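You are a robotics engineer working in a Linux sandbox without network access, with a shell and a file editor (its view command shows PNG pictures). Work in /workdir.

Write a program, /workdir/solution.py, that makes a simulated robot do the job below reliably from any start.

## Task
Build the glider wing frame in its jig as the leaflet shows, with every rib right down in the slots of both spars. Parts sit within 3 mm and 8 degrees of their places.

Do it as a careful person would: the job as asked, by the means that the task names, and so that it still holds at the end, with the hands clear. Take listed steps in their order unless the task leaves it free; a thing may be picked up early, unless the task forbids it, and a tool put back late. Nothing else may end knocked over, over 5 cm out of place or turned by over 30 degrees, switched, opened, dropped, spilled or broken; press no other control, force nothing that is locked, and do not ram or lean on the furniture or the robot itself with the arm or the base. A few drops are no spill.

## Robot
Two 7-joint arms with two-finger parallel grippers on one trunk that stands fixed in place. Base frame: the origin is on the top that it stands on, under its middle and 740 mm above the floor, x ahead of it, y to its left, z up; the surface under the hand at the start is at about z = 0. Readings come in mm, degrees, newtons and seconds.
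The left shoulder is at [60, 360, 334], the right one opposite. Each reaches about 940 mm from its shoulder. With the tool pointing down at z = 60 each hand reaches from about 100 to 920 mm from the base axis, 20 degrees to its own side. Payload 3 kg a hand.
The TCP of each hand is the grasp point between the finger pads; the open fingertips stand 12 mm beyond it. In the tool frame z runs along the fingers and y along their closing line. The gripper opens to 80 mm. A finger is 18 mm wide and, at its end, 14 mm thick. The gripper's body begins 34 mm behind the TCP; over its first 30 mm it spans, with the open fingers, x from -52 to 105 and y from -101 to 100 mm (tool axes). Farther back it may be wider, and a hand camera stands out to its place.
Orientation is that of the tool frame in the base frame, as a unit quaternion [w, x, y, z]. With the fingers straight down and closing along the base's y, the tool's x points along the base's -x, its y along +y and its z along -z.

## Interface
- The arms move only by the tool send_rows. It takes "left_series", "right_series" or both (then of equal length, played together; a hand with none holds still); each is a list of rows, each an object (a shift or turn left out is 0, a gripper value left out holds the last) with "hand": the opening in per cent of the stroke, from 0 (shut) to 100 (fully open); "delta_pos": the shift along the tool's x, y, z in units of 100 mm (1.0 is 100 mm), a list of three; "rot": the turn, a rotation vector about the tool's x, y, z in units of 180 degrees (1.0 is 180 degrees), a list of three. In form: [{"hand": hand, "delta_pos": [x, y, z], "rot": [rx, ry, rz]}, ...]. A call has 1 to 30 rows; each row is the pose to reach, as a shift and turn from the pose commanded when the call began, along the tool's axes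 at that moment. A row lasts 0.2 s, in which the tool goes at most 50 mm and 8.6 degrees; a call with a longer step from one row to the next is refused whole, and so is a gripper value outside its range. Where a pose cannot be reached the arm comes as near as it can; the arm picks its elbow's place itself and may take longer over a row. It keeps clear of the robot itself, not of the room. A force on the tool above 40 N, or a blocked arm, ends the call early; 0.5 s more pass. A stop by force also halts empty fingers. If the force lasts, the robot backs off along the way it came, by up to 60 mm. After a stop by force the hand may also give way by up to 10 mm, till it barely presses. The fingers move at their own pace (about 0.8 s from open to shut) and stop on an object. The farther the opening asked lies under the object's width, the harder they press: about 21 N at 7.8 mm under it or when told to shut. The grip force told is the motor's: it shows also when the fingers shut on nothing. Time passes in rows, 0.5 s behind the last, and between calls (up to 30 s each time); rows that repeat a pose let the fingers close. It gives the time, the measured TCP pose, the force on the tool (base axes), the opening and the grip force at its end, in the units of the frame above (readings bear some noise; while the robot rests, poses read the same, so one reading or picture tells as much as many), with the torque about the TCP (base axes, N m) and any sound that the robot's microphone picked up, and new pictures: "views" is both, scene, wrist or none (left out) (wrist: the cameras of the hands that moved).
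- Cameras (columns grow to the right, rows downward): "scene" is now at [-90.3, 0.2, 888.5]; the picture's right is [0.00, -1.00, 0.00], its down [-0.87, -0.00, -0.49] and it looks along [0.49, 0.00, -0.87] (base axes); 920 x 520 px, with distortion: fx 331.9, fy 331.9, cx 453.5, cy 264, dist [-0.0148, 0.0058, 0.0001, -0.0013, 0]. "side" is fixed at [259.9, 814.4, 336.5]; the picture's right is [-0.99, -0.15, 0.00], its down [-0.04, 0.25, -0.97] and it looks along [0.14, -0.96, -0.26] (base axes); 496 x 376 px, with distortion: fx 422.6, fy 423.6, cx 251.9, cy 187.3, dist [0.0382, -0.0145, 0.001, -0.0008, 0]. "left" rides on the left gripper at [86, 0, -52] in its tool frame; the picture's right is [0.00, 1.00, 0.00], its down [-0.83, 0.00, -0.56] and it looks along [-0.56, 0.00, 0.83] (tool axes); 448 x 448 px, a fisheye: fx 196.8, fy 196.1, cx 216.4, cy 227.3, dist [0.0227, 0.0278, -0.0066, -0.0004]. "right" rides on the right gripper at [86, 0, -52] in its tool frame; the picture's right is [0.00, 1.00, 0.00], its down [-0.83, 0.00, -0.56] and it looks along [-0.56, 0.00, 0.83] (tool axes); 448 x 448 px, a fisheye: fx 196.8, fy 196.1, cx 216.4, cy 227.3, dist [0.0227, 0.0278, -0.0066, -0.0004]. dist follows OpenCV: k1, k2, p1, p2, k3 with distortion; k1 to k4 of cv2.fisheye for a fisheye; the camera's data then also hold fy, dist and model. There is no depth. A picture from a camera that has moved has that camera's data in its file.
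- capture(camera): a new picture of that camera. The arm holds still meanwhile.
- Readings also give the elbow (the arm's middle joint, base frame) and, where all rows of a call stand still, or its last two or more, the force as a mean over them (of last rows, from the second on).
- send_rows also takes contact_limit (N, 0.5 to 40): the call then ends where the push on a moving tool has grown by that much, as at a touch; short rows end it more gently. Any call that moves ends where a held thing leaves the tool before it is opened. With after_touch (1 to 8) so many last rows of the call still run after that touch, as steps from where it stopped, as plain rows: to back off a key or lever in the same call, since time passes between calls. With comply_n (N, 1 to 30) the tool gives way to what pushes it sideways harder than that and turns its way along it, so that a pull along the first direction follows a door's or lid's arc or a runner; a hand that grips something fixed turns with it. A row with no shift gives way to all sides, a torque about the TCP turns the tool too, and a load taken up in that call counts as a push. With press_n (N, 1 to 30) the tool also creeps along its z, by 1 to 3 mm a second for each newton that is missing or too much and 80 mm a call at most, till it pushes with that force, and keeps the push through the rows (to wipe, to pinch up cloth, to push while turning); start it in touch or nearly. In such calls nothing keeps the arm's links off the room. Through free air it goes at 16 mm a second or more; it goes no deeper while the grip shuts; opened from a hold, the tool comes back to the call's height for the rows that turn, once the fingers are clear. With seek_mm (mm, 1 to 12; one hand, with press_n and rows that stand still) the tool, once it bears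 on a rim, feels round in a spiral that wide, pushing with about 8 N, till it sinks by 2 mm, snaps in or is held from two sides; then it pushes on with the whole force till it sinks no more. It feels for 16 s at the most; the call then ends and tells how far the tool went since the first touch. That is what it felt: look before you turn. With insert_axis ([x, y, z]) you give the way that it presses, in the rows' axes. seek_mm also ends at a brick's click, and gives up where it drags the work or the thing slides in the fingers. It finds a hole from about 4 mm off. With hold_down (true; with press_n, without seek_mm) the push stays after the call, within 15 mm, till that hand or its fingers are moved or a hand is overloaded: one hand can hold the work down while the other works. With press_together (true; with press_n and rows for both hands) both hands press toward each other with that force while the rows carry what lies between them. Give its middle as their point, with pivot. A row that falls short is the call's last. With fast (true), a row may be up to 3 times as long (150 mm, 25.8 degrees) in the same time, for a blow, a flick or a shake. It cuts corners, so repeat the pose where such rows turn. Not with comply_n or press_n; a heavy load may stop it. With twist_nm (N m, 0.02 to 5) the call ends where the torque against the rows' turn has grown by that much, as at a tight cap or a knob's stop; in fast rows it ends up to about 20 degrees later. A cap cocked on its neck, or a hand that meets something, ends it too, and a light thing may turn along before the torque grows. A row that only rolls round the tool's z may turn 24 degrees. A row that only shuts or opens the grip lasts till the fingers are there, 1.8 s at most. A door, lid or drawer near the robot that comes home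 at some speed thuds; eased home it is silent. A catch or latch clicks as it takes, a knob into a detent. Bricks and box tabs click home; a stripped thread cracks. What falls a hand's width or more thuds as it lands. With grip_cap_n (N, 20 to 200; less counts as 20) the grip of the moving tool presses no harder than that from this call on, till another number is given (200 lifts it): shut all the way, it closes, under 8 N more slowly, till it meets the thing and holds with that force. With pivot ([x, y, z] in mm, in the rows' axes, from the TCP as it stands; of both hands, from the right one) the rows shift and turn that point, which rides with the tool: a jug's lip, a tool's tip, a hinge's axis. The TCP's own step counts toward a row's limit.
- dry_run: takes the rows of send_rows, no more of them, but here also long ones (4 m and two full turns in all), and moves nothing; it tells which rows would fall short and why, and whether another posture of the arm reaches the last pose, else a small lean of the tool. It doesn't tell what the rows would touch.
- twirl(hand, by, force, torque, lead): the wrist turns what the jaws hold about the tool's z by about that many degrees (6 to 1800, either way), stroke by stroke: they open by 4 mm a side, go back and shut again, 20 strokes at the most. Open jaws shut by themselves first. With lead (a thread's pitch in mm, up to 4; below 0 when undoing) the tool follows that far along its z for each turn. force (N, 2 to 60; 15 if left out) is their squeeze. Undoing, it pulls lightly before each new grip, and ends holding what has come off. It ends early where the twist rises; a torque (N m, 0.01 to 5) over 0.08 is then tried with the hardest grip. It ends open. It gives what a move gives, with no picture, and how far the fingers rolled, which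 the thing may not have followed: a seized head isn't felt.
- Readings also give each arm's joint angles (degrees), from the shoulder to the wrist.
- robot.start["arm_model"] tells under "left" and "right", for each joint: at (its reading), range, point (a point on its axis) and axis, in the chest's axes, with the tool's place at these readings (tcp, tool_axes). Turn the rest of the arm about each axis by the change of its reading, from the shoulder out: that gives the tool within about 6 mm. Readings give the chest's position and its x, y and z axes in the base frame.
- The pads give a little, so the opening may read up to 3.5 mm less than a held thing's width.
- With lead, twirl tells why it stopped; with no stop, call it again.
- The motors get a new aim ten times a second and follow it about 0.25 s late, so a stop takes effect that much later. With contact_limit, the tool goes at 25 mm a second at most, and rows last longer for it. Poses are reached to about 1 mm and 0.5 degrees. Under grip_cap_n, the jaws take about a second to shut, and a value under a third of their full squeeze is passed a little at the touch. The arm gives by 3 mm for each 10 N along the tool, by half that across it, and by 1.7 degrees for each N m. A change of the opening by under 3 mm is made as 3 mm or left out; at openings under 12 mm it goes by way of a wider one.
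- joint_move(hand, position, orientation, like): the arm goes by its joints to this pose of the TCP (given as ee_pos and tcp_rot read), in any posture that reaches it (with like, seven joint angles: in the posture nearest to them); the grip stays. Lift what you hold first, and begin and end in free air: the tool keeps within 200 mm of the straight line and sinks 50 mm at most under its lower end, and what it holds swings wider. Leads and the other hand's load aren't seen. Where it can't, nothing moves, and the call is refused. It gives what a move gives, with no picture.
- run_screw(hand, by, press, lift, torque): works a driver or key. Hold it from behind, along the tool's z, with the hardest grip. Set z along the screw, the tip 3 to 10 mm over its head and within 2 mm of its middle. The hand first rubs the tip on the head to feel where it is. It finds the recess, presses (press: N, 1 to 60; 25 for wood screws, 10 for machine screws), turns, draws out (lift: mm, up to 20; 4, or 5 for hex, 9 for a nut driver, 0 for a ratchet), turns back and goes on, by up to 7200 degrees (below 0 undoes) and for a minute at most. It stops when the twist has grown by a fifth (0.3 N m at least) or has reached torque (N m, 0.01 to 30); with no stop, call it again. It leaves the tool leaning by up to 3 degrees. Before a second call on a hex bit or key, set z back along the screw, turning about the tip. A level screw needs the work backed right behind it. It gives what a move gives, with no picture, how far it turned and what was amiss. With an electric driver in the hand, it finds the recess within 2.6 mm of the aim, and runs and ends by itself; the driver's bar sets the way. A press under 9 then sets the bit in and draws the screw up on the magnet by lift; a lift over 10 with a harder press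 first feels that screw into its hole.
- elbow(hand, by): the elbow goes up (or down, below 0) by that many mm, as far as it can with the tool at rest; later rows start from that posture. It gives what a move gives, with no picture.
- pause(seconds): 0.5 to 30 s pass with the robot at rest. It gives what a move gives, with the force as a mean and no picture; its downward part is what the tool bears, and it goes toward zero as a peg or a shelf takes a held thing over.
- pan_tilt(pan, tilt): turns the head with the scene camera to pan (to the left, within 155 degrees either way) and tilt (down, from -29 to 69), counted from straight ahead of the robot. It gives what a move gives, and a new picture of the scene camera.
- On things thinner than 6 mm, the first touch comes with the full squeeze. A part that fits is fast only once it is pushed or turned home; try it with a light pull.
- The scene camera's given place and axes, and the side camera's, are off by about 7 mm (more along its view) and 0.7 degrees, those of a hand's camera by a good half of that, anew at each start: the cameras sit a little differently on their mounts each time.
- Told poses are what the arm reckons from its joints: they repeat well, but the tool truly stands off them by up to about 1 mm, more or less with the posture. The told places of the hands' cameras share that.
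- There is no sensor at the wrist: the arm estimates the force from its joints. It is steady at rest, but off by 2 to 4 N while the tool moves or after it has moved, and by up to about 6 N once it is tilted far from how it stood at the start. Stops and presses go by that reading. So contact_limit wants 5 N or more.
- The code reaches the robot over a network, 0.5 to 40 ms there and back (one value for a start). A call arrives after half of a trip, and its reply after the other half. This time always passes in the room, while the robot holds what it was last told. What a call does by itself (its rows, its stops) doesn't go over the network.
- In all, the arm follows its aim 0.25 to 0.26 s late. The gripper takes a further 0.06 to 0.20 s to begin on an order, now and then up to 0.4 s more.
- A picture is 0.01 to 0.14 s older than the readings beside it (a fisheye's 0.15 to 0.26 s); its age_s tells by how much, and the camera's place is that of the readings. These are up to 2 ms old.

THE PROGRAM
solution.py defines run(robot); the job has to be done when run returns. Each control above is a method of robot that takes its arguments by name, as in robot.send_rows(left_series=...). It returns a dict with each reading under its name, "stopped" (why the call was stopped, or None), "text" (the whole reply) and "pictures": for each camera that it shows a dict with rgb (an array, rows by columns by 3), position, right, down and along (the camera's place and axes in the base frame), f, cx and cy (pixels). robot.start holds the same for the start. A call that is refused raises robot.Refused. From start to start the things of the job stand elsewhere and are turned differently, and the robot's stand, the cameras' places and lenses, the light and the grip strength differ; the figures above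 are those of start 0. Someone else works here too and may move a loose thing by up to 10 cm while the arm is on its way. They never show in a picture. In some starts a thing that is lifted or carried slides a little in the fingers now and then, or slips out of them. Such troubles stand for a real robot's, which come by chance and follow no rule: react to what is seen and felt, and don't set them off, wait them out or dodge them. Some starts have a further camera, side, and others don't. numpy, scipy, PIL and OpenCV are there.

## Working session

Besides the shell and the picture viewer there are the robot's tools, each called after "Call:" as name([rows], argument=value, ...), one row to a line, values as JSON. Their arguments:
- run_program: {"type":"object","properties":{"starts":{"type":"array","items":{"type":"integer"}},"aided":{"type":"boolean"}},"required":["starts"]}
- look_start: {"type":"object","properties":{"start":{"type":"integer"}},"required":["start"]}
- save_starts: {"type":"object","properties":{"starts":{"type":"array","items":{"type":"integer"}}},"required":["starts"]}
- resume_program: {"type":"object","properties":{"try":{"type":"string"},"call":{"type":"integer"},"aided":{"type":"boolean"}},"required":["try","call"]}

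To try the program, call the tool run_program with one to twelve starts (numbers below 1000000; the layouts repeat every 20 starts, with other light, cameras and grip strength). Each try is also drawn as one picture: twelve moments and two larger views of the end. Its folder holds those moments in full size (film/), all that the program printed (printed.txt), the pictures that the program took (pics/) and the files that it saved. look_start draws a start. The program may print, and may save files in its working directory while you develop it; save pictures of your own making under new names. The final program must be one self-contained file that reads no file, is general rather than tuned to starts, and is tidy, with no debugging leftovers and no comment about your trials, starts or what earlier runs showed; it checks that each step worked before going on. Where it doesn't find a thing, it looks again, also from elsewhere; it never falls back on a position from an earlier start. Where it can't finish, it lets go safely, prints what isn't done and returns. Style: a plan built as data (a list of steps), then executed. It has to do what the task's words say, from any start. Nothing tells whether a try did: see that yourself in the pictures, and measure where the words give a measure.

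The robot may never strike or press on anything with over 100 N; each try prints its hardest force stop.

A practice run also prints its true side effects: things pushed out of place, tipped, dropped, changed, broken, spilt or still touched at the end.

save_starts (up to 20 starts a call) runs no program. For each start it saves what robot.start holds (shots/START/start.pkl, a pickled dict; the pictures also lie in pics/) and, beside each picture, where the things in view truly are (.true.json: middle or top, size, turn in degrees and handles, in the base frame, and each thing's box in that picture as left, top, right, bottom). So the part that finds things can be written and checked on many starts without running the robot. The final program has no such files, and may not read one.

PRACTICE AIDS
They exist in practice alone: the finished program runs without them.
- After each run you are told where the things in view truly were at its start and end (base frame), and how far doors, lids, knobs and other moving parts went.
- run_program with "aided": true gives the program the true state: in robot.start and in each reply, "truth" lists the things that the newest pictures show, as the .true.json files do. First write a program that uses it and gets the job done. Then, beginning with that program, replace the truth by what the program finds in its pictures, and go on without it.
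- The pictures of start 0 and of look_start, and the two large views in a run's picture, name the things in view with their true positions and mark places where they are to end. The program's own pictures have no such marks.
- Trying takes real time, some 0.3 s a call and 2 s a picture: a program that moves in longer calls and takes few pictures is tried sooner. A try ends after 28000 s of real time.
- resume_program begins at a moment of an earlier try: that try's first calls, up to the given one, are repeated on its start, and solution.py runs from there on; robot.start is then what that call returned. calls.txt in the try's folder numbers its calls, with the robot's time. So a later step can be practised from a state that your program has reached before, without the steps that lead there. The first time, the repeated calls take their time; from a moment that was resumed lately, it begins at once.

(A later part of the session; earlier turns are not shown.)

```bash
cd /workdir && sed -n 1,340p src/e_bench.py
```

```text
# ---------------------------------------------------------------- finding, taking and fitting parts

HEAD_TURNS = [(0, 0), (18, -4), (-18, -4), (0, -12)]
LOOSE_SEARCH = [(0, 0), (0, 1.5), (0, -1.5), (-1.5, 0), (1.5, 0), (0, 3), (0, -3)]
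RIB_STARTED = 6.8   # no higher than this over its seat, a rib is in the main spar's slot


MEETING = np.array([380, 0, 145])   # where the hands pass a part from one to the other
SPARE_PLACES = [Pose((x, side * y, -BOARD_HEIGHT), turn(Z, yaw)) for x, y in ((95, 218), (345, 300), (345, 260), (345, 340), (290, 300))
                for side in (1, -1) for yaw in (0, 180, 90, -90, 45, -45)]
DRAGS = np.array([way * np.array(shift) for shift in ((0, 25, 0), (60, 0, 0), (100, 0, 0), (0, 60, 0), (140, 0, 0)) for way in (1, -1)])


@dataclass
class Grasp:
    """How to take a part: the tool's pose, the part's pose in the tool, and the fingers' gap when open and when shut, give or take play."""
    tool: Pose
    held: Pose
    opening: float
    width: float
    play: float = 1.5

    @property
    def up(self):
        return unit(Z - self.tool.R[2, 1] * self.tool.R[:, 1])

    @property
    def ready(self):
        return self.tool.shifted(45 * self.up)


class Bench:
    """What is known of the bench, and the skills for working at it."""

    def __init__(self, robot):
        self.robot = robot
        self.left, self.right = Arm(robot, 'left'), Arm(robot, 'right')
        self.head_error = Pose()
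        self.jig = self.leaflet = None
        self.loose = {kind: [] for kind in KINDS}
        self.seated = []
        self.astray = False     # whether the part in work, the first loose one of its kind, may lie anyhow
        self.tried = []         # poses of the tool in which it did not get that part
        self.origin = Pose()    # where that part was last lifted
        self.last_arm = self.left

    # -- what stands where

    def fitted(self):
        """The parts already in their seats, as bodies."""
        return [(kind.shape, self.jig * seat) for kind, seat in self.seated]

    def fixed(self):
        return [(JIG_SHAPE, self.jig), (LEAFLET_SHAPE, self.leaflet)] + self.fitted()

    def lookalikes(self):
        """What has the colours of loose parts but is none."""
        return [(JIG_RIM, self.jig), (LEAFLET_SHAPE, self.leaflet)] + self.fitted()

    def is_seated(self, seat):
        return any(seat is other for _, other in self.seated)

    def missing(self, kind):
        return kind.count - sum(other is kind for other, _ in self.seated)

    def mislay(self, kind, pose):
        """Notes that the part in work has come to lie somewhere about this pose."""
        self.loose[kind].insert(0, kind.upright(pose))
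        self.astray = True

    def bodies(self, without=None):
        """All that can hide a part or be knocked, but for the loose part with the pose without."""
        loose = [(kind.shape, pose) for kind, poses in self.loose.items() for pose in poses[:self.missing(kind)] if pose is not without]
        return self.fixed() + loose

    def room(self, arm, tool, points, bodies):
        """How far these points of the tool stay from everything, up to 20 mm; less where the pose strains the arm."""
        wrist, points = clearance([arm.wrist(tool)], [(LEAFLET_SHAPE, self.leaflet)]) - WRIST_RADIUS, tool(points)
        return min(clearance(points, bodies + [(KEEP_OUT, self.jig)]), points[:, 2].min(), wrist, 20 - 10 * arm.strain(tool))

    # -- moving about

    def arms_for(self, kind, pose):
        """Both arms, first the one that is better placed for the part."""
        return (self.right, self.left) if self.jig.inv()(pose(kind.middle))[1] < -150 else (self.left, self.right)

    def other(self, arm):
        return self.left if arm is self.right else self.right

    def alone(self, arm):
        """The arm, once the other one is out of its way."""
        self.park(self.other(arm))
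        return arm

    def travel(self, arm, goal, opening=None):
        """Takes the hand to the goal by the first of several ways that keeps clear, else by the clearest."""
        def ways():
            yield [goal]
            for height in (120, 300) if arm.kind else (120,):
                first, last = (pose.shifted(max(0, height - pose.p[2]) * Z) for pose in (start, goal))
                yield [first, last, goal]
                enter, leave = (pose.shifted((175 - self.jig.inv()(pose.p)[0]) * self.jig.R @ X) for pose in (first, last))
                halfway = Pose((enter.p + leave.p) / 2, attitude())
                halfway.R = attitude(arm.sign * ((arm.twist(start) + arm.twist(goal)) / 2 - arm.twist(halfway)))
                yield [first, enter, halfway, leave, last, goal]

        start, bodies = arm.aim, self.bodies()
        points = np.r_[HAND_POINTS, finger_points(max(arm.gap, opening or 0))[::5]]
        if arm.kind:
            points = np.r_[points, arm.held(arm.kind.shape.points[::3])]
        enough = min(self.room(arm, pose, points, bodies) for pose in (start, goal)) - 1
        best = (-np.inf, None)
        for way in ways():
            room = min(self.room(arm, pose, points, bodies) for pose in path(start, way, 25, 15))
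            best = max(best, (room, way), key=lambda option: option[0])
            if room >= enough:
                break
        arm.cruise(best[1], 32 if arm.kind else 48, opening)

    def parking(self, arm):
        return self.jig * Pose((265, 340 * arm.sign, 250), attitude())

    def park(self, *arms):
        for arm in arms:
            if arm.aim.off(self.parking(arm))[0] > 10:
                self.travel(arm, self.parking(arm))
            arm.unwind(20)

    def draw_back(self):
        """Takes both hands from where they began, first toward the robot and then to the sides."""
        for arm in (self.left, self.right):
            arm.move(arm.aim.shifted((min(0, 500 - arm.aim.p[0]), 0, 20)), self.parking(arm), opening=22)

    # -- the head's camera

    def head_views(self, first=0):
        """Pictures from the head, each time turned another way."""
        middle = self.jig((150, 0, 0)) if self.jig else 400 * X
        for pan, tilt in HEAD_TURNS[first:] + HEAD_TURNS[:first]:
            reply = self.robot.pan_tilt(pan=float(np.degrees(np.arctan2(middle[1], middle[0] + 90)) + pan), tilt=62 + tilt)
            view = View(reply['pictures']['scene'])
            view.pose = view.pose * self.head_error
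            yield view

    def spot_jig(self):
        """A view from the head that shows the jig, and the jig's pose in it."""
        for view in self.head_views():
            for _, rough in sweep([view], GREEN, JIG_PATTERN, [], (450, 0), 400, 3, np.arange(-90, 90, 1.5), (BOARD_HEIGHT,))[:2]:
                pose, share = fit_lines(JIG_LINES, rough, [view], [], (5, 5, 0, 0, 0, 2), np.zeros(6), (3, 2))
                if share > 0.45:
                    return view, pose
        raise Trouble('the jig is not to be seen')

    def find_jig(self):
        self.jig = self.spot_jig()[1]

    def find_leaflet(self):
        for view in self.head_views():
            for score, pose in sweep([view], INK, LEAFLET_PATTERN, [(JIG_SHAPE, self.jig)], (550, 0), 300, 2, range(-45, 46))[:1]:
                if score > 0.45:
                    self.leaflet = pose
                    return
        raise Trouble('the leaflet is not to be seen')

    def calibrate_head(self):
        """Corrects the head's camera till it sees the jig where the hands' cameras do."""
        view, seen = self.spot_jig()
        told, view.pose = view.pose, self.jig * seen.inv() * view.pose
        fit_lines(JIG_LINES, self.jig, [view], [], np.zeros(6), (7, 7, 10, 0.5, 0.5, 0.5), (2, 2))
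        self.head_error = self.head_error * told.inv() * view.pose

    def take_stock(self, attempt=0):
        """Lists for each kind the places where such a part is seen, the likeliest first.

        Later attempts look with the head turned another way, and with the hands' cameras.
        """
        views = [next(self.head_views(attempt % len(HEAD_TURNS)))]
        if attempt > 1:
            views += [self.left.look(), self.right.look()]
        masks = self.lookalikes() if attempt else self.fixed()
        for kind in filter(self.missing, KINDS):
            yaws, lifts = np.arange(-90, 90 if kind.reversible else 270, 1.5), (0 if kind is SADDLE else 8,)
            peaks = [peak for view in views for peak in sweep([view], kind.paint, kind.pattern, masks, self.jig((170, 0, 0)), 430, 3, yaws, lifts)]
            self.loose[kind] = []
            for score, pose in sorted(peaks, key=lambda peak: -peak[0]):
                taken = [(kind.shape, other) for other in self.loose[kind]] + [(KEEP_OUT, self.jig)]
                if score > 0.3 and clearance(pose([kind.middle]), taken) > 10:
                    self.loose[kind].append(pose if abs(pose.yaw) <= 90 else kind.turned(pose, 180))

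    # -- the hands' cameras

    def calibrate(self, side):
        """Shows the jig's lines to a hand's camera from several sides: this fixes both the camera and the jig."""
        arm = getattr(self, side)
        for height in (90, 125):
            views = []
            for yaw, pitch in ((-55, 25), (0, 14), (90, 28), (90, -15)):
                R = attitude(-arm.sign * yaw, pitch)
                self.travel(arm, self.jig * Pose((45, 0, height) + turn(Z, -arm.sign * yaw) @ (pitch + 20, 0, 0), R))
                views.append(arm.look())
            yaws = self.jig.yaw + np.arange(-4, 4.1, 0.5)
            for _, rough in sweep(views, GREEN, JIG_PATTERN, [], self.jig.p, 50, 1.5, yaws, (BOARD_HEIGHT,))[:1]:
                pose, share = fit_lines(JIG_LINES, rough, views, [], (10, 10, 2, 0, 0, 2), (4, 4, 4, 0.5, 0.5, 0.5), (12, 6, 3, 2))
                if share > 0.6:
                    arm.mount = arm.pose.inv() * views[-1].pose
                    if arm is self.left:
                        self.jig = Pose((*pose.p[:2], BOARD_HEIGHT), pose.R)
                    arm.correct(self.jig.p - pose.p)
                    self.park(arm)
                    return
        raise Trouble(f"the {side} hand's camera does not make out the jig's lines")

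    def viewpoint(self, arm, kind, pose, views=()):
        """A pose of the tool from which its camera sees the whole part, from above and from one side: another side than in the views."""
        points, bodies, cover = np.r_[HAND_POINTS, finger_points(arm.gap)[::5]], self.bodies(), hand_cover(arm.gap)
        part, options = pose(kind.shape.points[::7]), []
        for yaw, pitch, bearing, height in itertools.product(range(0, 360, 45), (0, 14), range(0, 360, 45), (140, 175)):
            R = attitude(pose.yaw + yaw, pitch)
            tool = Pose(pose(kind.middle + 75 * turn(Z, bearing) @ Y) + height * Z - R @ arm.mount.p, R)
            camera = tool * arm.mount
            seen = (unit(part - camera.p) @ camera.R[:, 2] > 0.55) & ~hidden(part, camera.p, [(cover, tool)])
            cost = 30 * (1 - seen.mean()) + 0.03 * (height - 140) + 4 * min(bearing % 180, -bearing % 180) / 45
            cost += sum(8 * (1 - ramp(abs((camera.p - view.pose.p) @ pose.R @ Y), 0, 100)) for view in views)
            cost += 0.01 * abs(arm.twist(tool)) + 0.005 * np.linalg.norm(tool.p - self.jig((100, 0, 0)))
            options.append((self.room(arm, tool, points, bodies) - cost, tool))
        merit, tool = max(options, key=lambda option: option[0])
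        if merit < 0:
            raise Trouble(f'there is no room to look at the {kind.name}')
        return tool

    def match(self, kind, pose, views, others):
        """Fits an upright part that stands within a few mm of the pose. Returns its pose and how well it fits."""
        yaw = 600 / kind.length
        for spans, blur in (((8, 5, 7, 0, 0, yaw), 1.5), ((3, 1.5, 2.5, 0, 0, yaw / 3), 1), ((12, 0, 0, 0, 0, 0), 1)):
            pose = align(kind.painted, kind.paint, pose, views, others + [(kind.shape, pose)], spans, blur)
        return refine(kind.shape, pose, views, others, (2, 2, 2, 0.5, 0.2, 2))

    def look_at(self, kind, pose, views=()):
        """A view of the upright part in this pose, from another side than the views."""
        arm = self.alone(self.arms_for(kind, pose)[0])
        self.travel(arm, self.viewpoint(arm, kind, pose, views), kind.openings[0])
        return arm.look()

    def recognise(self, kind, near, others):
        """The pose of a part that stands upright within a hand's width or so of the pose near, or None."""
        for _ in range(3):
            view, yaws = self.look_at(kind, near), np.arange(0, 180 if kind.reversible else 360, 1.0)
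            peaks = [peak for lift in (0, 8)
                     for _, peak in sweep([view], kind.paint, kind.pattern, self.lookalikes(), near(kind.middle), 170, 2, yaws, (lift,))[:2]]
            turns = (0, 90) if kind is SADDLE else (0,) if kind.reversible else (0, 180)
            fits = [self.match(kind, kind.turned(start, yaw), [view], others) for start in [near] + peaks for yaw in turns]
            pose, share = max(fits, key=lambda fit: fit[1])
            if share < 0.5:
                return None
            if kind.apart(pose, near) < 40:
                return pose
            near = pose

    def locate(self, kind, near, others):
        """The pose of a part that lies anyhow within two hands' widths of the pose near, or None."""
        alike = [body for body in others if body[0] is kind.shape]
        masks = [(JIG_RIM, self.jig), (LEAFLET_SHAPE, self.leaflet)] + alike
        best, views = (near, 0), []
        for again in range(4):
            aim = kind.upright(best[0])
            for _ in range(2):
                views.append(self.look_at(kind, aim, views))
            fits = [(pose, score) for pose, score in make_out(kind, views, [best[0], self.origin], masks, others)
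                    if all(kind.apart(pose, other) > 6 for _, other in alike)]
            pose, score = fits[0] if fits else (near, 0)
            if again and score > 0.5 and kind.apart(pose, best[0]) < 40:
                return kind.squared(pose)
            best = max(best, (pose, score), key=lambda fit: fit[1])
            views = views if kind.apart(best[0], aim) < 50 and len(views) < 4 else []

    def confirm(self, kind, view, pose, others):
        """Corrects the part's place across and its turn in a view along it. Returns its pose and how well it fits."""
        pose = align(kind.painted, kind.paint, pose, [view], others + [(kind.shape, pose)], (0, 2, 0, 0, 0, 150 / kind.length))
        return refine(kind.shape, pose, [view], others, (0.2, 2, 0.1, 0.5, 0.1, 2))

    def jig_in(self, view, parts, others):
        """The jig's pose as the view shows it by these seated parts. That takes the arm's own error out of a measurement."""
        if len(parts) < 2:
            return self.jig
        return refine(joined([(kind.shape, seat) for kind, seat in parts]), self.jig, [view], others, (1, 1, 0.3, 0, 0, 0.2))[0]

    # -- taking a part

    def untried(self, tool):
        return not any(np.linalg.norm(tool.p - other.p) < 20 and abs(tool.R[:, 1] @ other.R[:, 1]) > 0.9 for other in self.tried)

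    def plan_grasp(self, arm, kind, pose, others, seat, least=0.25):
        """The grasp of an upright part with enough room, both here and at the seat, that leans least; None if there is none."""
        if (np.abs(pose.R[2] - Z) > (0.2, 0.09, 1)).any():
            return None
        options = []
        for way, (rank, (pitch, roll)) in itertools.product(kind.twins(pose), enumerate(kind.leans)):
            held, slope = Pose(kind.grip, attitude(0, pitch)).inv(), np.degrees(np.arcsin(-way.R[2, 0]))
            tipped = Pose(way.p + kind.width / 2 * abs(np.sin(np.radians(roll))) * Z, turn(Z, way.yaw) @ turn(Y, slope) @ turn(X, roll))
            tool = tipped * held.inv()
            hand = min(self.room(arm, at, HAND_POINTS, others) for at in (tool, tool.shifted(45 * tipped.R @ Z)))
            if seat:
                hand = min(hand, self.room(arm, self.seat_for(arm, kind, seat, held) * held.inv(), HAND_POINTS, self.fixed()))
            for opening, aside in itertools.product(kind.openings, (0, 1, -1)):
                grasp = Grasp(tool * Pose(aside * Y), held, opening, kind.width)
                tips = grasp.tool(finger_points(opening))
                fingers = min(clearance(tips, others + [(kind.shape, pose)]), tips[:, 2].min())
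                options.append((min(hand / 10, fingers / 2.5, 1) - 0.005 * rank - 0.05 * abs(aside) - 1e-4 * abs(arm.twist(tool)), grasp))
        merit, grasp = max(options, key=lambda option: option[0])
        return grasp if merit > least and self.untried(grasp.tool) else None

    def seat_for(self, arm, kind, seat, held):
        """The part's pose in its seat, the way round that suits the arm."""
        return min(kind.twins(self.jig * seat), key=lambda pose: abs(arm.twist(pose * held.inv())))

    def pick(self, kind, seat):
        """Takes a loose part of the kind, ready to go into the seat, and returns the arm that holds it.

        Of two ribs it takes the one across the jig from the seat. A place where the hand finds nothing is struck off.
        """
        self.park(self.left, self.right)
        places = self.loose[kind]
        for _ in range(8):
            if not places:
                break
            if not self.astray:
                first = min(places[:self.missing(kind)], key=lambda place: self.jig.inv()(place.p)[1] * seat.p[1])
                places.sort(key=lambda place: place is not first)
            others = self.bodies(without=places[0])
            places[0] = pose = not self.astray and self.recognise(kind, places[0], others) or self.locate(kind, places[0], others)
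            was_astray, self.astray = self.astray, bool(pose)
            if not pose:
                del places[0]
                if was_astray:
                    break
                continue
            arm, grasp = next(((arm, grasp) for arm in self.arms_for(kind, pose)
                               if (grasp := self.plan_grasp(arm, kind, pose, others, seat))), (None, None))
            if not grasp:
                self.bring_up(kind, pose, others, seat)
```

```bash
cd /workdir && sed -n 341,700p src/e_bench.py; cat src/f_plan.py
```

```text
                continue
            self.travel(self.alone(arm), grasp.ready, grasp.opening)
            pose, share = self.confirm(kind, arm.look(), pose, others)
            if share > 0.35 or was_astray:
                self.take(arm, kind, share > 0.35 and self.plan_grasp(arm, kind, pose, others, seat) or grasp)
                return arm
        raise Trouble(f'no {kind.name} is to be found')

    def clasp(self, arm, kind, grasp):
        """Lowers the open fingers round the part and closes them. Where a tip catches at a narrow gap, it tries a little to either side."""
        self.travel(arm, grasp.ready, grasp.opening)
        for aside in (0, 1, -1, 2, -2):
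            tool = grasp.tool * Pose(aside * Y)
            near = tool.shifted(15 * grasp.up)
            arm.send(between(arm.aim, near, 10, 8) + between(near, tool, 5, 8), contact_limit=12)
            short = arm.pose.off(tool)[0]
            if not 3 < short < 10:
                break
        if short > 3:
            raise Trouble(f'the fingers meet something at the {kind.name}')
        arm.grip(0)
        if not -3 < arm.gap - grasp.width < grasp.play:
            arm.grip(grasp.opening)
            raise Trouble(f'the fingers have missed the {kind.name}')
        slip = grasp.held.to(arm.pose.inv() * grasp.tool * grasp.held)
        arm.kind, arm.held = kind, grasp.held.nudged(slip * (1, 0, 1, 0, 1, 0))

    def take(self, arm, kind, grasp):
        """Grips the first loose part of the kind and lifts it."""
        self.tried.append(grasp.tool)
        self.clasp(arm, kind, grasp)
        self.origin, self.astray, self.tried = self.loose[kind].pop(0), False, []
        arm.move(arm.aim.shifted(15 * grasp.up), pace=5)
        arm.move(grasp.ready, pace=15)

    # -- standing a part up again

    def makeshift_grasps(self, kind, pose):
        """Ways to take a part as it lies, each with what it costs. From each of them the hands can work round to the part's top."""
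        for side, pitch, station in itertools.product(kind.sides, (0, 15, -15, -25, 45), kind.stations):
            axes = pose.R @ side
            if axes[2, 2] < 0.5:
                continue
            tips, width = kind.hold(side @ attitude(0, pitch), station)
            if kind.needs_turning(tips.inv()) and not kind.next_hold(tips.inv()):
                continue
            roll = np.degrees(np.arctan2(axes[2, 1], axes[2, 2]))
            skews = {(round(-share * roll / 5) * 5, 0) for share in (0, 0.5, 1)} | {(0, yaw) for yaw in (15, -15, 28, -28) if not kind.slender}
            for (roll, yaw), depth in itertools.product(skews, (11, 6)):
                sink = width / 2 * abs(np.sin(np.radians(roll)))
                deeper = Pose((depth + sink - 12) * Z)
                tool = Pose(pose(tips.p), axes @ turn(X, roll) @ turn(Z, yaw) @ attitude(0, pitch)) * deeper
                from_top, tilt = np.degrees(np.arccos(np.clip((-tips.R[2, 2], -tool.R[2, 2]), -1, 1)))
                cost = 3 * min(from_top, 90) + 2 * tilt + abs(station) + 3 * abs(roll + yaw) - 15 * depth
                if sink < 6 and abs(roll) <= 35 and self.untried(tool):
                    yield cost / 1000, Grasp(tool, (tips * deeper).inv(), 0, width, 3 + abs(yaw) / 2)

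    def improvise(self, kind, pose, others):
        """The arm and the makeshift grasp that do best for room and cost; None if none has room."""
        best, close = (-np.inf, None), [body for body in others if clearance(pose(kind.shape.points[::5]), [body]) < 60]
        for cost, grasp in sorted(self.makeshift_grasps(kind, pose), key=lambda option: option[0]):
            if 1 - cost < best[0]:
                break
            rooms = {}
            for opening in np.minimum(grasp.width + np.array((10, 7, 16, 24)), 80):
                tips = grasp.tool.shifted(4 * grasp.up)(finger_points(opening))
                rooms[opening] = min(clearance(tips, close + [(kind.shape, pose)]), tips[:, 2].min(), 3)
            grasp.opening = max(rooms, key=rooms.get)
            for arm in (self.left, self.right) if rooms[grasp.opening] > 1.5 else ():
                hand = min(self.room(arm, at, HAND_POINTS, others) for at in (grasp.tool, grasp.ready))
                merit = min(hand / 12, rooms[grasp.opening] / 3) - cost - 5e-4 * abs(arm.twist(grasp.tool) + 40)
                if hand > 5 and merit > best[0]:
                    best = (merit, (arm, grasp))
        return best[1]

    def bring_up(self, kind, pose, others, seat):
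        """Does something toward having the part stand upright with room around it."""
        choice = len(self.tried) % 4 < 3 and self.improvise(kind, pose, others)
        if not choice:
            return self.drag(kind, pose, others)
        arm, grasp = choice
        self.take(self.alone(arm), kind, grasp)
        while kind.needs_turning(arm.held):
            arm = self.hand_over(arm)
        self.put_aside(arm, seat)

    def hand_over(self, giver):
        """Passes the held part to the other hand, which takes it a quarter turn nearer its top. Returns that hand's arm."""
        kind, taker = giver.kind, self.other(giver)
        tips, width = kind.next_hold(giver.held)
        first, second = giver.held.inv(), tips * Pose(-Z)
        along, up = np.sign(first.R[0, 0]) * X, -unit(unit(first.R[:, 2] * (0, 1, 1)) + second.R[:, 2])
        R = turn(Z, 90 * giver.sign) @ np.array([along, np.cross(up, along), up])
        self.travel(giver, Pose(MEETING - R @ (first.p + second.p) / 2, R) * first)
        self.clasp(taker, kind, Grasp(giver.pose * giver.held * second, second.inv(), width + 24, width, 3))
        giver.let_go(giver.gap + 20, -60 * giver.aim.R @ Z)
        return self.alone(taker)

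    def put_aside(self, arm, seat=None):
        """Sets the held part down, as upright as the hand allows, in a free place from which it can be taken to the seat."""
        def resting(pitch):
            part = Pose(R=attitude(0, pitch)) * arm.held
            return part.shifted(-part(kind.middle) * (1, 1, 0) - part(kind.shape.points)[:, 2].min() * Z)

        def suits(place):
            return (clearance(place(kind.shape.points[::3]), others) > 15 and self.room(arm, place * arm.held.inv(), HAND_POINTS, others) > 5
                    and any(self.plan_grasp(taker, kind, kind.upright(place), others, seat, 0.9) for taker in (self.left, self.right)))

        kind, others = arm.kind, self.bodies()
        rests = [part for part in map(resting, range(-30, 46)) if (part * arm.held.inv())(HAND_POINTS)[:, 2].min() > 6]
        rest = min(rests, key=lambda part: part(kind.middle)[2] - 40 * part.R[2, 2], default=resting(0))
        place = next(filter(suits, (self.jig * spare * rest for spare in SPARE_PLACES)), None)
        if not place:
            raise Trouble(f'there is no room to set the {kind.name} down')
        home = place * arm.held.inv()
        self.travel(arm, home.shifted(45 * Z))
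        arm.send(path(arm.aim, [home.shifted(20 * Z)], 10, 8) + between(home.shifted(20 * Z), home.shifted(-4 * Z), 2, 8), contact_limit=8)
        self.mislay(kind, place)
        arm.let_go(min(arm.gap + 16, 80), 45 * Z)

    def drag(self, kind, pose, others):
        """Slides a part that cannot be gripped, under the closed fingertips, to where it can."""
        frame, points = kind.upright(pose), pose(kind.shape.points)
        middle = points[np.abs(kind.shape.points[:, 0] - kind.middle[0]) < 20]
        top = middle[middle[:, 2] > middle[:, 2].max() - 2].mean(0)
        for shift in DRAGS @ frame.R.T:
            options = []
            for arm, yaw, pitch, aside in itertools.product((self.left, self.right), range(0, 360, 90), (0, -10, -20, -28, 20), (0, 6, -6)):
                tool = Pose(top + aside * frame.R @ Y, attitude(frame.yaw + yaw, pitch)) * Pose((9 * np.sign(pitch), 0, -12))
                ends = (tool, tool.shifted(shift))
                fingers = min(clearance(at.shifted(2 * Z)(finger_points(0)), others) for at in ends)
                if fingers > 1.5 and self.untried(ends[1]):
                    hand = min(self.room(arm, at, HAND_POINTS, others) for at in ends)
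                    options.append((min(hand, 10) - 0.05 * abs(pitch) - 0.2 * abs(aside) - 0.005 * abs(arm.twist(tool)), arm, tool))
            merit, arm, tool = max(options, key=lambda option: option[0], default=(0, None, None))
            if merit > 2 and clearance(points + shift + 3 * Z, others) > 0 and self.improvise(kind, pose.shifted(shift), others):
                self.tried.append(tool.shifted(shift))
                self.travel(self.alone(arm), tool.shifted(45 * Z), 0)
                arm.send(path(arm.aim, [tool.shifted(12 * Z)], 10, 8) + between(tool.shifted(12 * Z), tool.shifted(-4 * Z), 2, 8), contact_limit=6)
                arm.send(between(arm.aim, arm.aim.shifted(shift), 5, 8), press_n=8)
                self.loose[kind][0] = pose.shifted(shift)
                return arm.move(arm.aim.shifted(45 * Z), pace=15)
        self.tried = []
        raise Trouble(f'there is no room to take the {kind.name}')

    # -- fitting a part

    def level(self, arm, seat):
        """Rests the held rib on top of both spars, beside its slots. That undoes a swing in the fingers and tells its height there."""
        rest = self.jig * seat * Pose((9, 12 * np.sign(seat.p[1]), 19.4), turn(Y, 5.5))
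        home = rest * arm.held.inv()
        self.travel(arm, home.shifted(35 * Z))
        arm.move(home.shifted(14 * Z), pace=6, contact_limit=12)
        height = arm.press(home, -5, 8)
        arm.held = home.shifted(height * Z).inv() * rest
        arm.move(arm.aim.shifted(20 * Z), pace=10)

    def line_up(self, arm, seat, height, slack):
        """Holds the part this high over its seat and measures both in one picture. slack: how far it may have moved in the fingers.

        Returns the pose in which the tool has the part in its seat.
        """
        kind = arm.kind
        seat = self.jig.inv() * self.seat_for(arm, kind, seat, arm.held)
        over = (self.jig * seat * arm.held.inv()).shifted(height * Z)
        if arm.aim.off(over)[0] > 40:
            self.travel(arm, over.shifted(25 * Z))
        arm.move(over, pace=10, contact_limit=12)
        view, pose = arm.look(), arm.pose * arm.held
        for share, blur, doubt in ((1, 1.5, 0.1), (1 / 3, 1, 0.02)):
            pose = align(kind.shape.lengthwise(), kind.paint, pose, [view], [], np.multiply(slack, share), blur, doubt)
        pose, _ = refine(kind.shape, pose, [view], self.fitted(), np.maximum(np.multiply(slack, 0.12), (0, 0.4, 0.3, 0.5, 0.2, 0.3)))
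        arm.held = arm.pose.inv() * pose
        return self.jig_in(view, self.seated, [(kind.shape, pose)]) * seat * arm.held.inv()

    def try_at(self, arm, home, offset, height, goal, force):
        """Lowers the held part from the height toward goal, at an offset from its seat. Returns the height reached."""
        spot = home.shifted(self.jig.R @ (*offset, 0))
        arm.send(between(arm.aim, spot.shifted(height * Z), 3, 8) + [spot.shifted(height * Z)])
        return arm.press(spot, goal, force)

    def insert(self, arm, seat, clear):
        """Lowers a part that fits loosely from the height clear into its seat. Where it bears on something, it is lifted and measured anew."""
        for offset in LOOSE_SEARCH:
            home = self.line_up(arm, seat, clear + 8, (9, 0, 8, 0, 12 if arm.kind is SADDLE else 6, 0))
            if self.try_at(arm, home, offset, clear + 2, -5, 11) < clear / 3:
                return
            arm.send(between(arm.aim, arm.aim.shifted((home.p[2] + clear + 15 - arm.aim.p[2]) * Z), 5, 8))
        raise Trouble(f'the {arm.kind.name} does not go into its seat')

    def start_rib(self, arm, seat):
        """Pushes the held rib, nose down, onto the main spar. Its notch grips the spar, so from then on it is not drawn back."""
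        for along in (0, -1.5, 1.5):
            self.level(arm, seat)
            home = self.line_up(arm, seat * Pose(R=turn(Y, -6)), 28, (8, 0, 0, 0, 0, 0))
            height = self.try_at(arm, home, (along, 0), 22, RIB_STARTED - 1.3, 22)
            if height < 14:
                return self.find_slot(arm, Pose((arm.pose.p[0], *home.p[1:]), home.R), height)
            arm.send(between(arm.aim, home.shifted(40 * Z), 5, 8))
        raise Trouble(f'the {arm.kind.name} does not go onto the main spar')

    def find_slot(self, arm, home, height):
        """Works a rib that bears on the rim of its slot along the spar, each way in turn, till it sinks in."""
        def slid():
            return (arm.pose.p - home.p) @ self.jig.R @ Y

        before = np.inf
        for way in (arm.sign, -arm.sign, arm.sign):
            pull = 1.3
            while height > RIB_STARTED and way * slid() < 3.5 and pull < 12:
                sinking = height < before - 0.7
                pull += 0 if sinking else 1.2
                before, height = height, self.try_at(arm, home, (0, slid() if sinking else way * pull), height, RIB_STARTED - 1.3, 22)

    def release(self, arm, seat, away):
        """Leaves the held part in its seat."""
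        self.seated.append((arm.kind, seat))
        self.last_arm = arm
        arm.let_go(max(13, 1.6 * arm.kind.width), away * Z)

    def lay(self, kind, seat, clear):
        """Fits a spar, the tube or the saddle, which goes home while it is held."""
        if not self.is_seated(seat):
            arm = self.pick(kind, seat)
            self.insert(arm, seat, clear)
            self.release(arm, seat, 50)
        return self.check(self.last_arm, kind, seat)

    def slot_in(self, kind, seat):
        """Fits a rib, which is started while it is held and then pressed home."""
        if not self.is_seated(seat):
            arm = self.pick(kind, seat)
            self.start_rib(arm, seat)
            self.release(arm, seat, 20)
        self.press_home(self.last_arm, kind, seat, 13)

    def press_home(self, arm, kind, seat, proud):
        """Presses a rib, which stands up to proud mm high, into both spars in turn with one fingertip."""
        outline = kind.shape.points[:, ::2]

        def press(x, above, goal, force):
            under = outline[np.abs(outline[:, 0] - x) < 9]
            tips = self.jig * seat * Pose((x, 5.5, (under[:, 1] + np.tan(np.radians(10)) * (under[:, 0] - x)).max()), attitude(0, 10))
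            home = tips.nudged((0, 0, -12, 0, 0, 0))
            over = Pose((*home.p[:2], BOARD_HEIGHT + outline[:, 1].max() + 12 + proud + 8), home.R)
            if arm.aim.off(over)[0] > 100:
                self.travel(arm, over.shifted(20 * Z), 0)
            arm.move(over, pace=25, opening=0)
            arm.move(home.shifted((above + 2) * Z), pace=4)
            height = arm.press(home, goal, force)
            arm.move(over, pace=10)
            return height

        rear = press(REAR_AT, proud, 2.5, 20) if proud > 5 else proud
        main = min(proud, 6)
        for force in (20, 28, 32):
            main = press(-5, main + 1, -3, force)
            rear = press(REAR_AT, rear + 1, -3, force)
            if max(main, rear) < 1.4:
                break
        arm.move(arm.aim.shifted(30 * Z))
        if not all(-2 < height < 2.2 for height in (main, rear)):
            raise Trouble(f'the {kind.name} stands {main:.1f} mm high at the main spar and {rear:.1f} mm at the rear one')

    def press_ribs(self):
        """Feels that each rib is still right down, and presses it again."""
        self.park(self.right)
        for kind, seat in sorted((part for part in self.seated if not part[0].reversible), key=lambda part: part[1].p[1]):
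            self.press_home(self.left, kind, seat, 4)

    def check(self, arm, kind, seat):
        """Looks whether a fitted part is in its seat, and returns how far along itself it is off."""
        self.travel(arm, self.viewpoint(arm, kind, self.jig * seat))
        view, rest = arm.look(), [part for part in self.seated if part[1] is not seat]
        jig = self.jig_in(view, rest, [(kind.shape, self.jig * seat)])
        pose, others = jig * seat, [(other.shape, jig * at) for other, at in rest]
        start = align(kind.painted, kind.paint, pose, [view], others + [(kind.shape, pose)], (25 if kind is TUBE else 5, 0, 0, 0, 0, 0))
        seen, share = refine(kind.shape, start, [view], others, (2, 0.7, 0.5, 1, 0.3, 0.3))
        off = np.abs(pose.to(seen))
        if share < 0.35 or (off > (30 if kind is TUBE else 3, 3, 3, 8, 3, 3)).any():
            self.seated.remove((kind, seat))
            self.mislay(kind, seen)
            raise Trouble(f'the {kind.name} is not in its seat')
        return pose.to(seen)[0]

    def lay_tube(self, kind, seat, clear):
        """Lays the tube in the notches, and slides it along them till it stands out alike at both ends."""
        off, held = self.lay(kind, seat, clear), Pose(kind.grip, attitude()).inv()
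        arm = self.last_arm
        tool = self.seat_for(arm, kind, seat, held) * held.inv()
        for _ in range(3):
            if abs(off) < 1.3:
                break
            self.travel(arm, tool.shifted(45 * Z), 13)
            arm.move(tool, pace=10, contact_limit=12)
            arm.grip(0)
            arm.move(tool.shifted(-off * (self.jig * seat).R @ X), pace=2)
            arm.let_go(13, 50 * Z)
            off = self.check(arm, kind, seat)
        if abs(off) > 2:
            raise Trouble(f'the {kind.name} lies {abs(off):.1f} mm off the middle')

    def hands_clear(self):
        """Lifts the hands off the work, sets down what one of them still holds, and parks them."""
        for arm in sorted((self.left, self.right), key=lambda arm: bool(arm.kind)):
            if arm.aim.p[2] < 90 or arm.aim.off(self.other(arm).aim)[0] < 150:
                arm.move(arm.aim.shifted(2 * Z), arm.aim.shifted(-35 * arm.aim.R @ Z), pace=6)
            if arm.kind:
                self.put_aside(arm)
            self.park(arm)

    def recover(self, attempt):
        """Makes ready for another attempt: hands clear and, unless a part is known to have gone astray, a fresh look at where the parts are."""
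        for arm in (self.left, self.right):
            if arm.dropped:
                self.mislay(*arm.dropped)
                arm.dropped = None
        if self.jig:
            self.hands_clear()
        if self.leaflet and not self.astray:
            self.take_stock(attempt)
# ---------------------------------------------------------------- the job


def along_span(x, z):
    return Pose((x, 0, z), turn(Z, 90))


PLAN = [
    ('find the jig', Bench.find_jig, {}),
    ('draw the hands back', Bench.draw_back, {}),
    ('find the leaflet', Bench.find_leaflet, {}),
    ("calibrate the left hand's camera", Bench.calibrate, {'side': 'left'}),
    ("calibrate the right hand's camera", Bench.calibrate, {'side': 'right'}),
    ("calibrate the head's camera", Bench.calibrate_head, {}),
    ('measure where the leaflet stands', Bench.find_leaflet, {}),
    ('find the parts', Bench.take_stock, {}),
    ('rear spar into the jig', Bench.lay, {'kind': REAR_SPAR, 'seat': along_span(REAR_AT, 0), 'clear': 12}),
    ('main spar into the jig', Bench.lay, {'kind': MAIN_SPAR, 'seat': along_span(0, 0), 'clear': 12}),
    *[(f'{side} {kind.name} into both spars', Bench.slot_in, {'kind': kind, 'seat': Pose(sign * station * Y)})
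      for kind, station in zip((ORANGE_RIB, WHITE_RIB, BLUE_RIB), STATIONS) for side, sign in (('right', -1), ('left', 1))],
    ('every rib right down', Bench.press_ribs, {}),
    ('carbon tube into the notches', Bench.lay_tube, {'kind': TUBE, 'seat': along_span(TUBE_AT, TUBE_SEAT), 'clear': 14}),
    ('servo saddle astride the rear spar', Bench.lay, {'kind': SADDLE, 'seat': along_span(REAR_AT, 0), 'clear': 25}),
    ('hands clear', Bench.hands_clear, {}),
]


ATTEMPTS = 12


def carry_out(bench, name, skill, arguments):
    """Does one step of the plan, if need be in several attempts. Tells whether it is done."""
    for attempt in range(ATTEMPTS):
        try:
            if attempt:
                bench.recover(attempt)
            skill(bench, **arguments)
            return True
        except (Trouble, bench.robot.Refused) as trouble:
            print(f'{name}: {trouble}')
    return False


def run(robot):
    bench = Bench(robot)
    for number, step in enumerate(PLAN):
        if not carry_out(bench, *step):
            print('Not done:', '; '.join(name for name, _, _ in PLAN[number:]))
            carry_out(bench, *PLAN[-1])
            return
    print('The wing frame is built.')
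```

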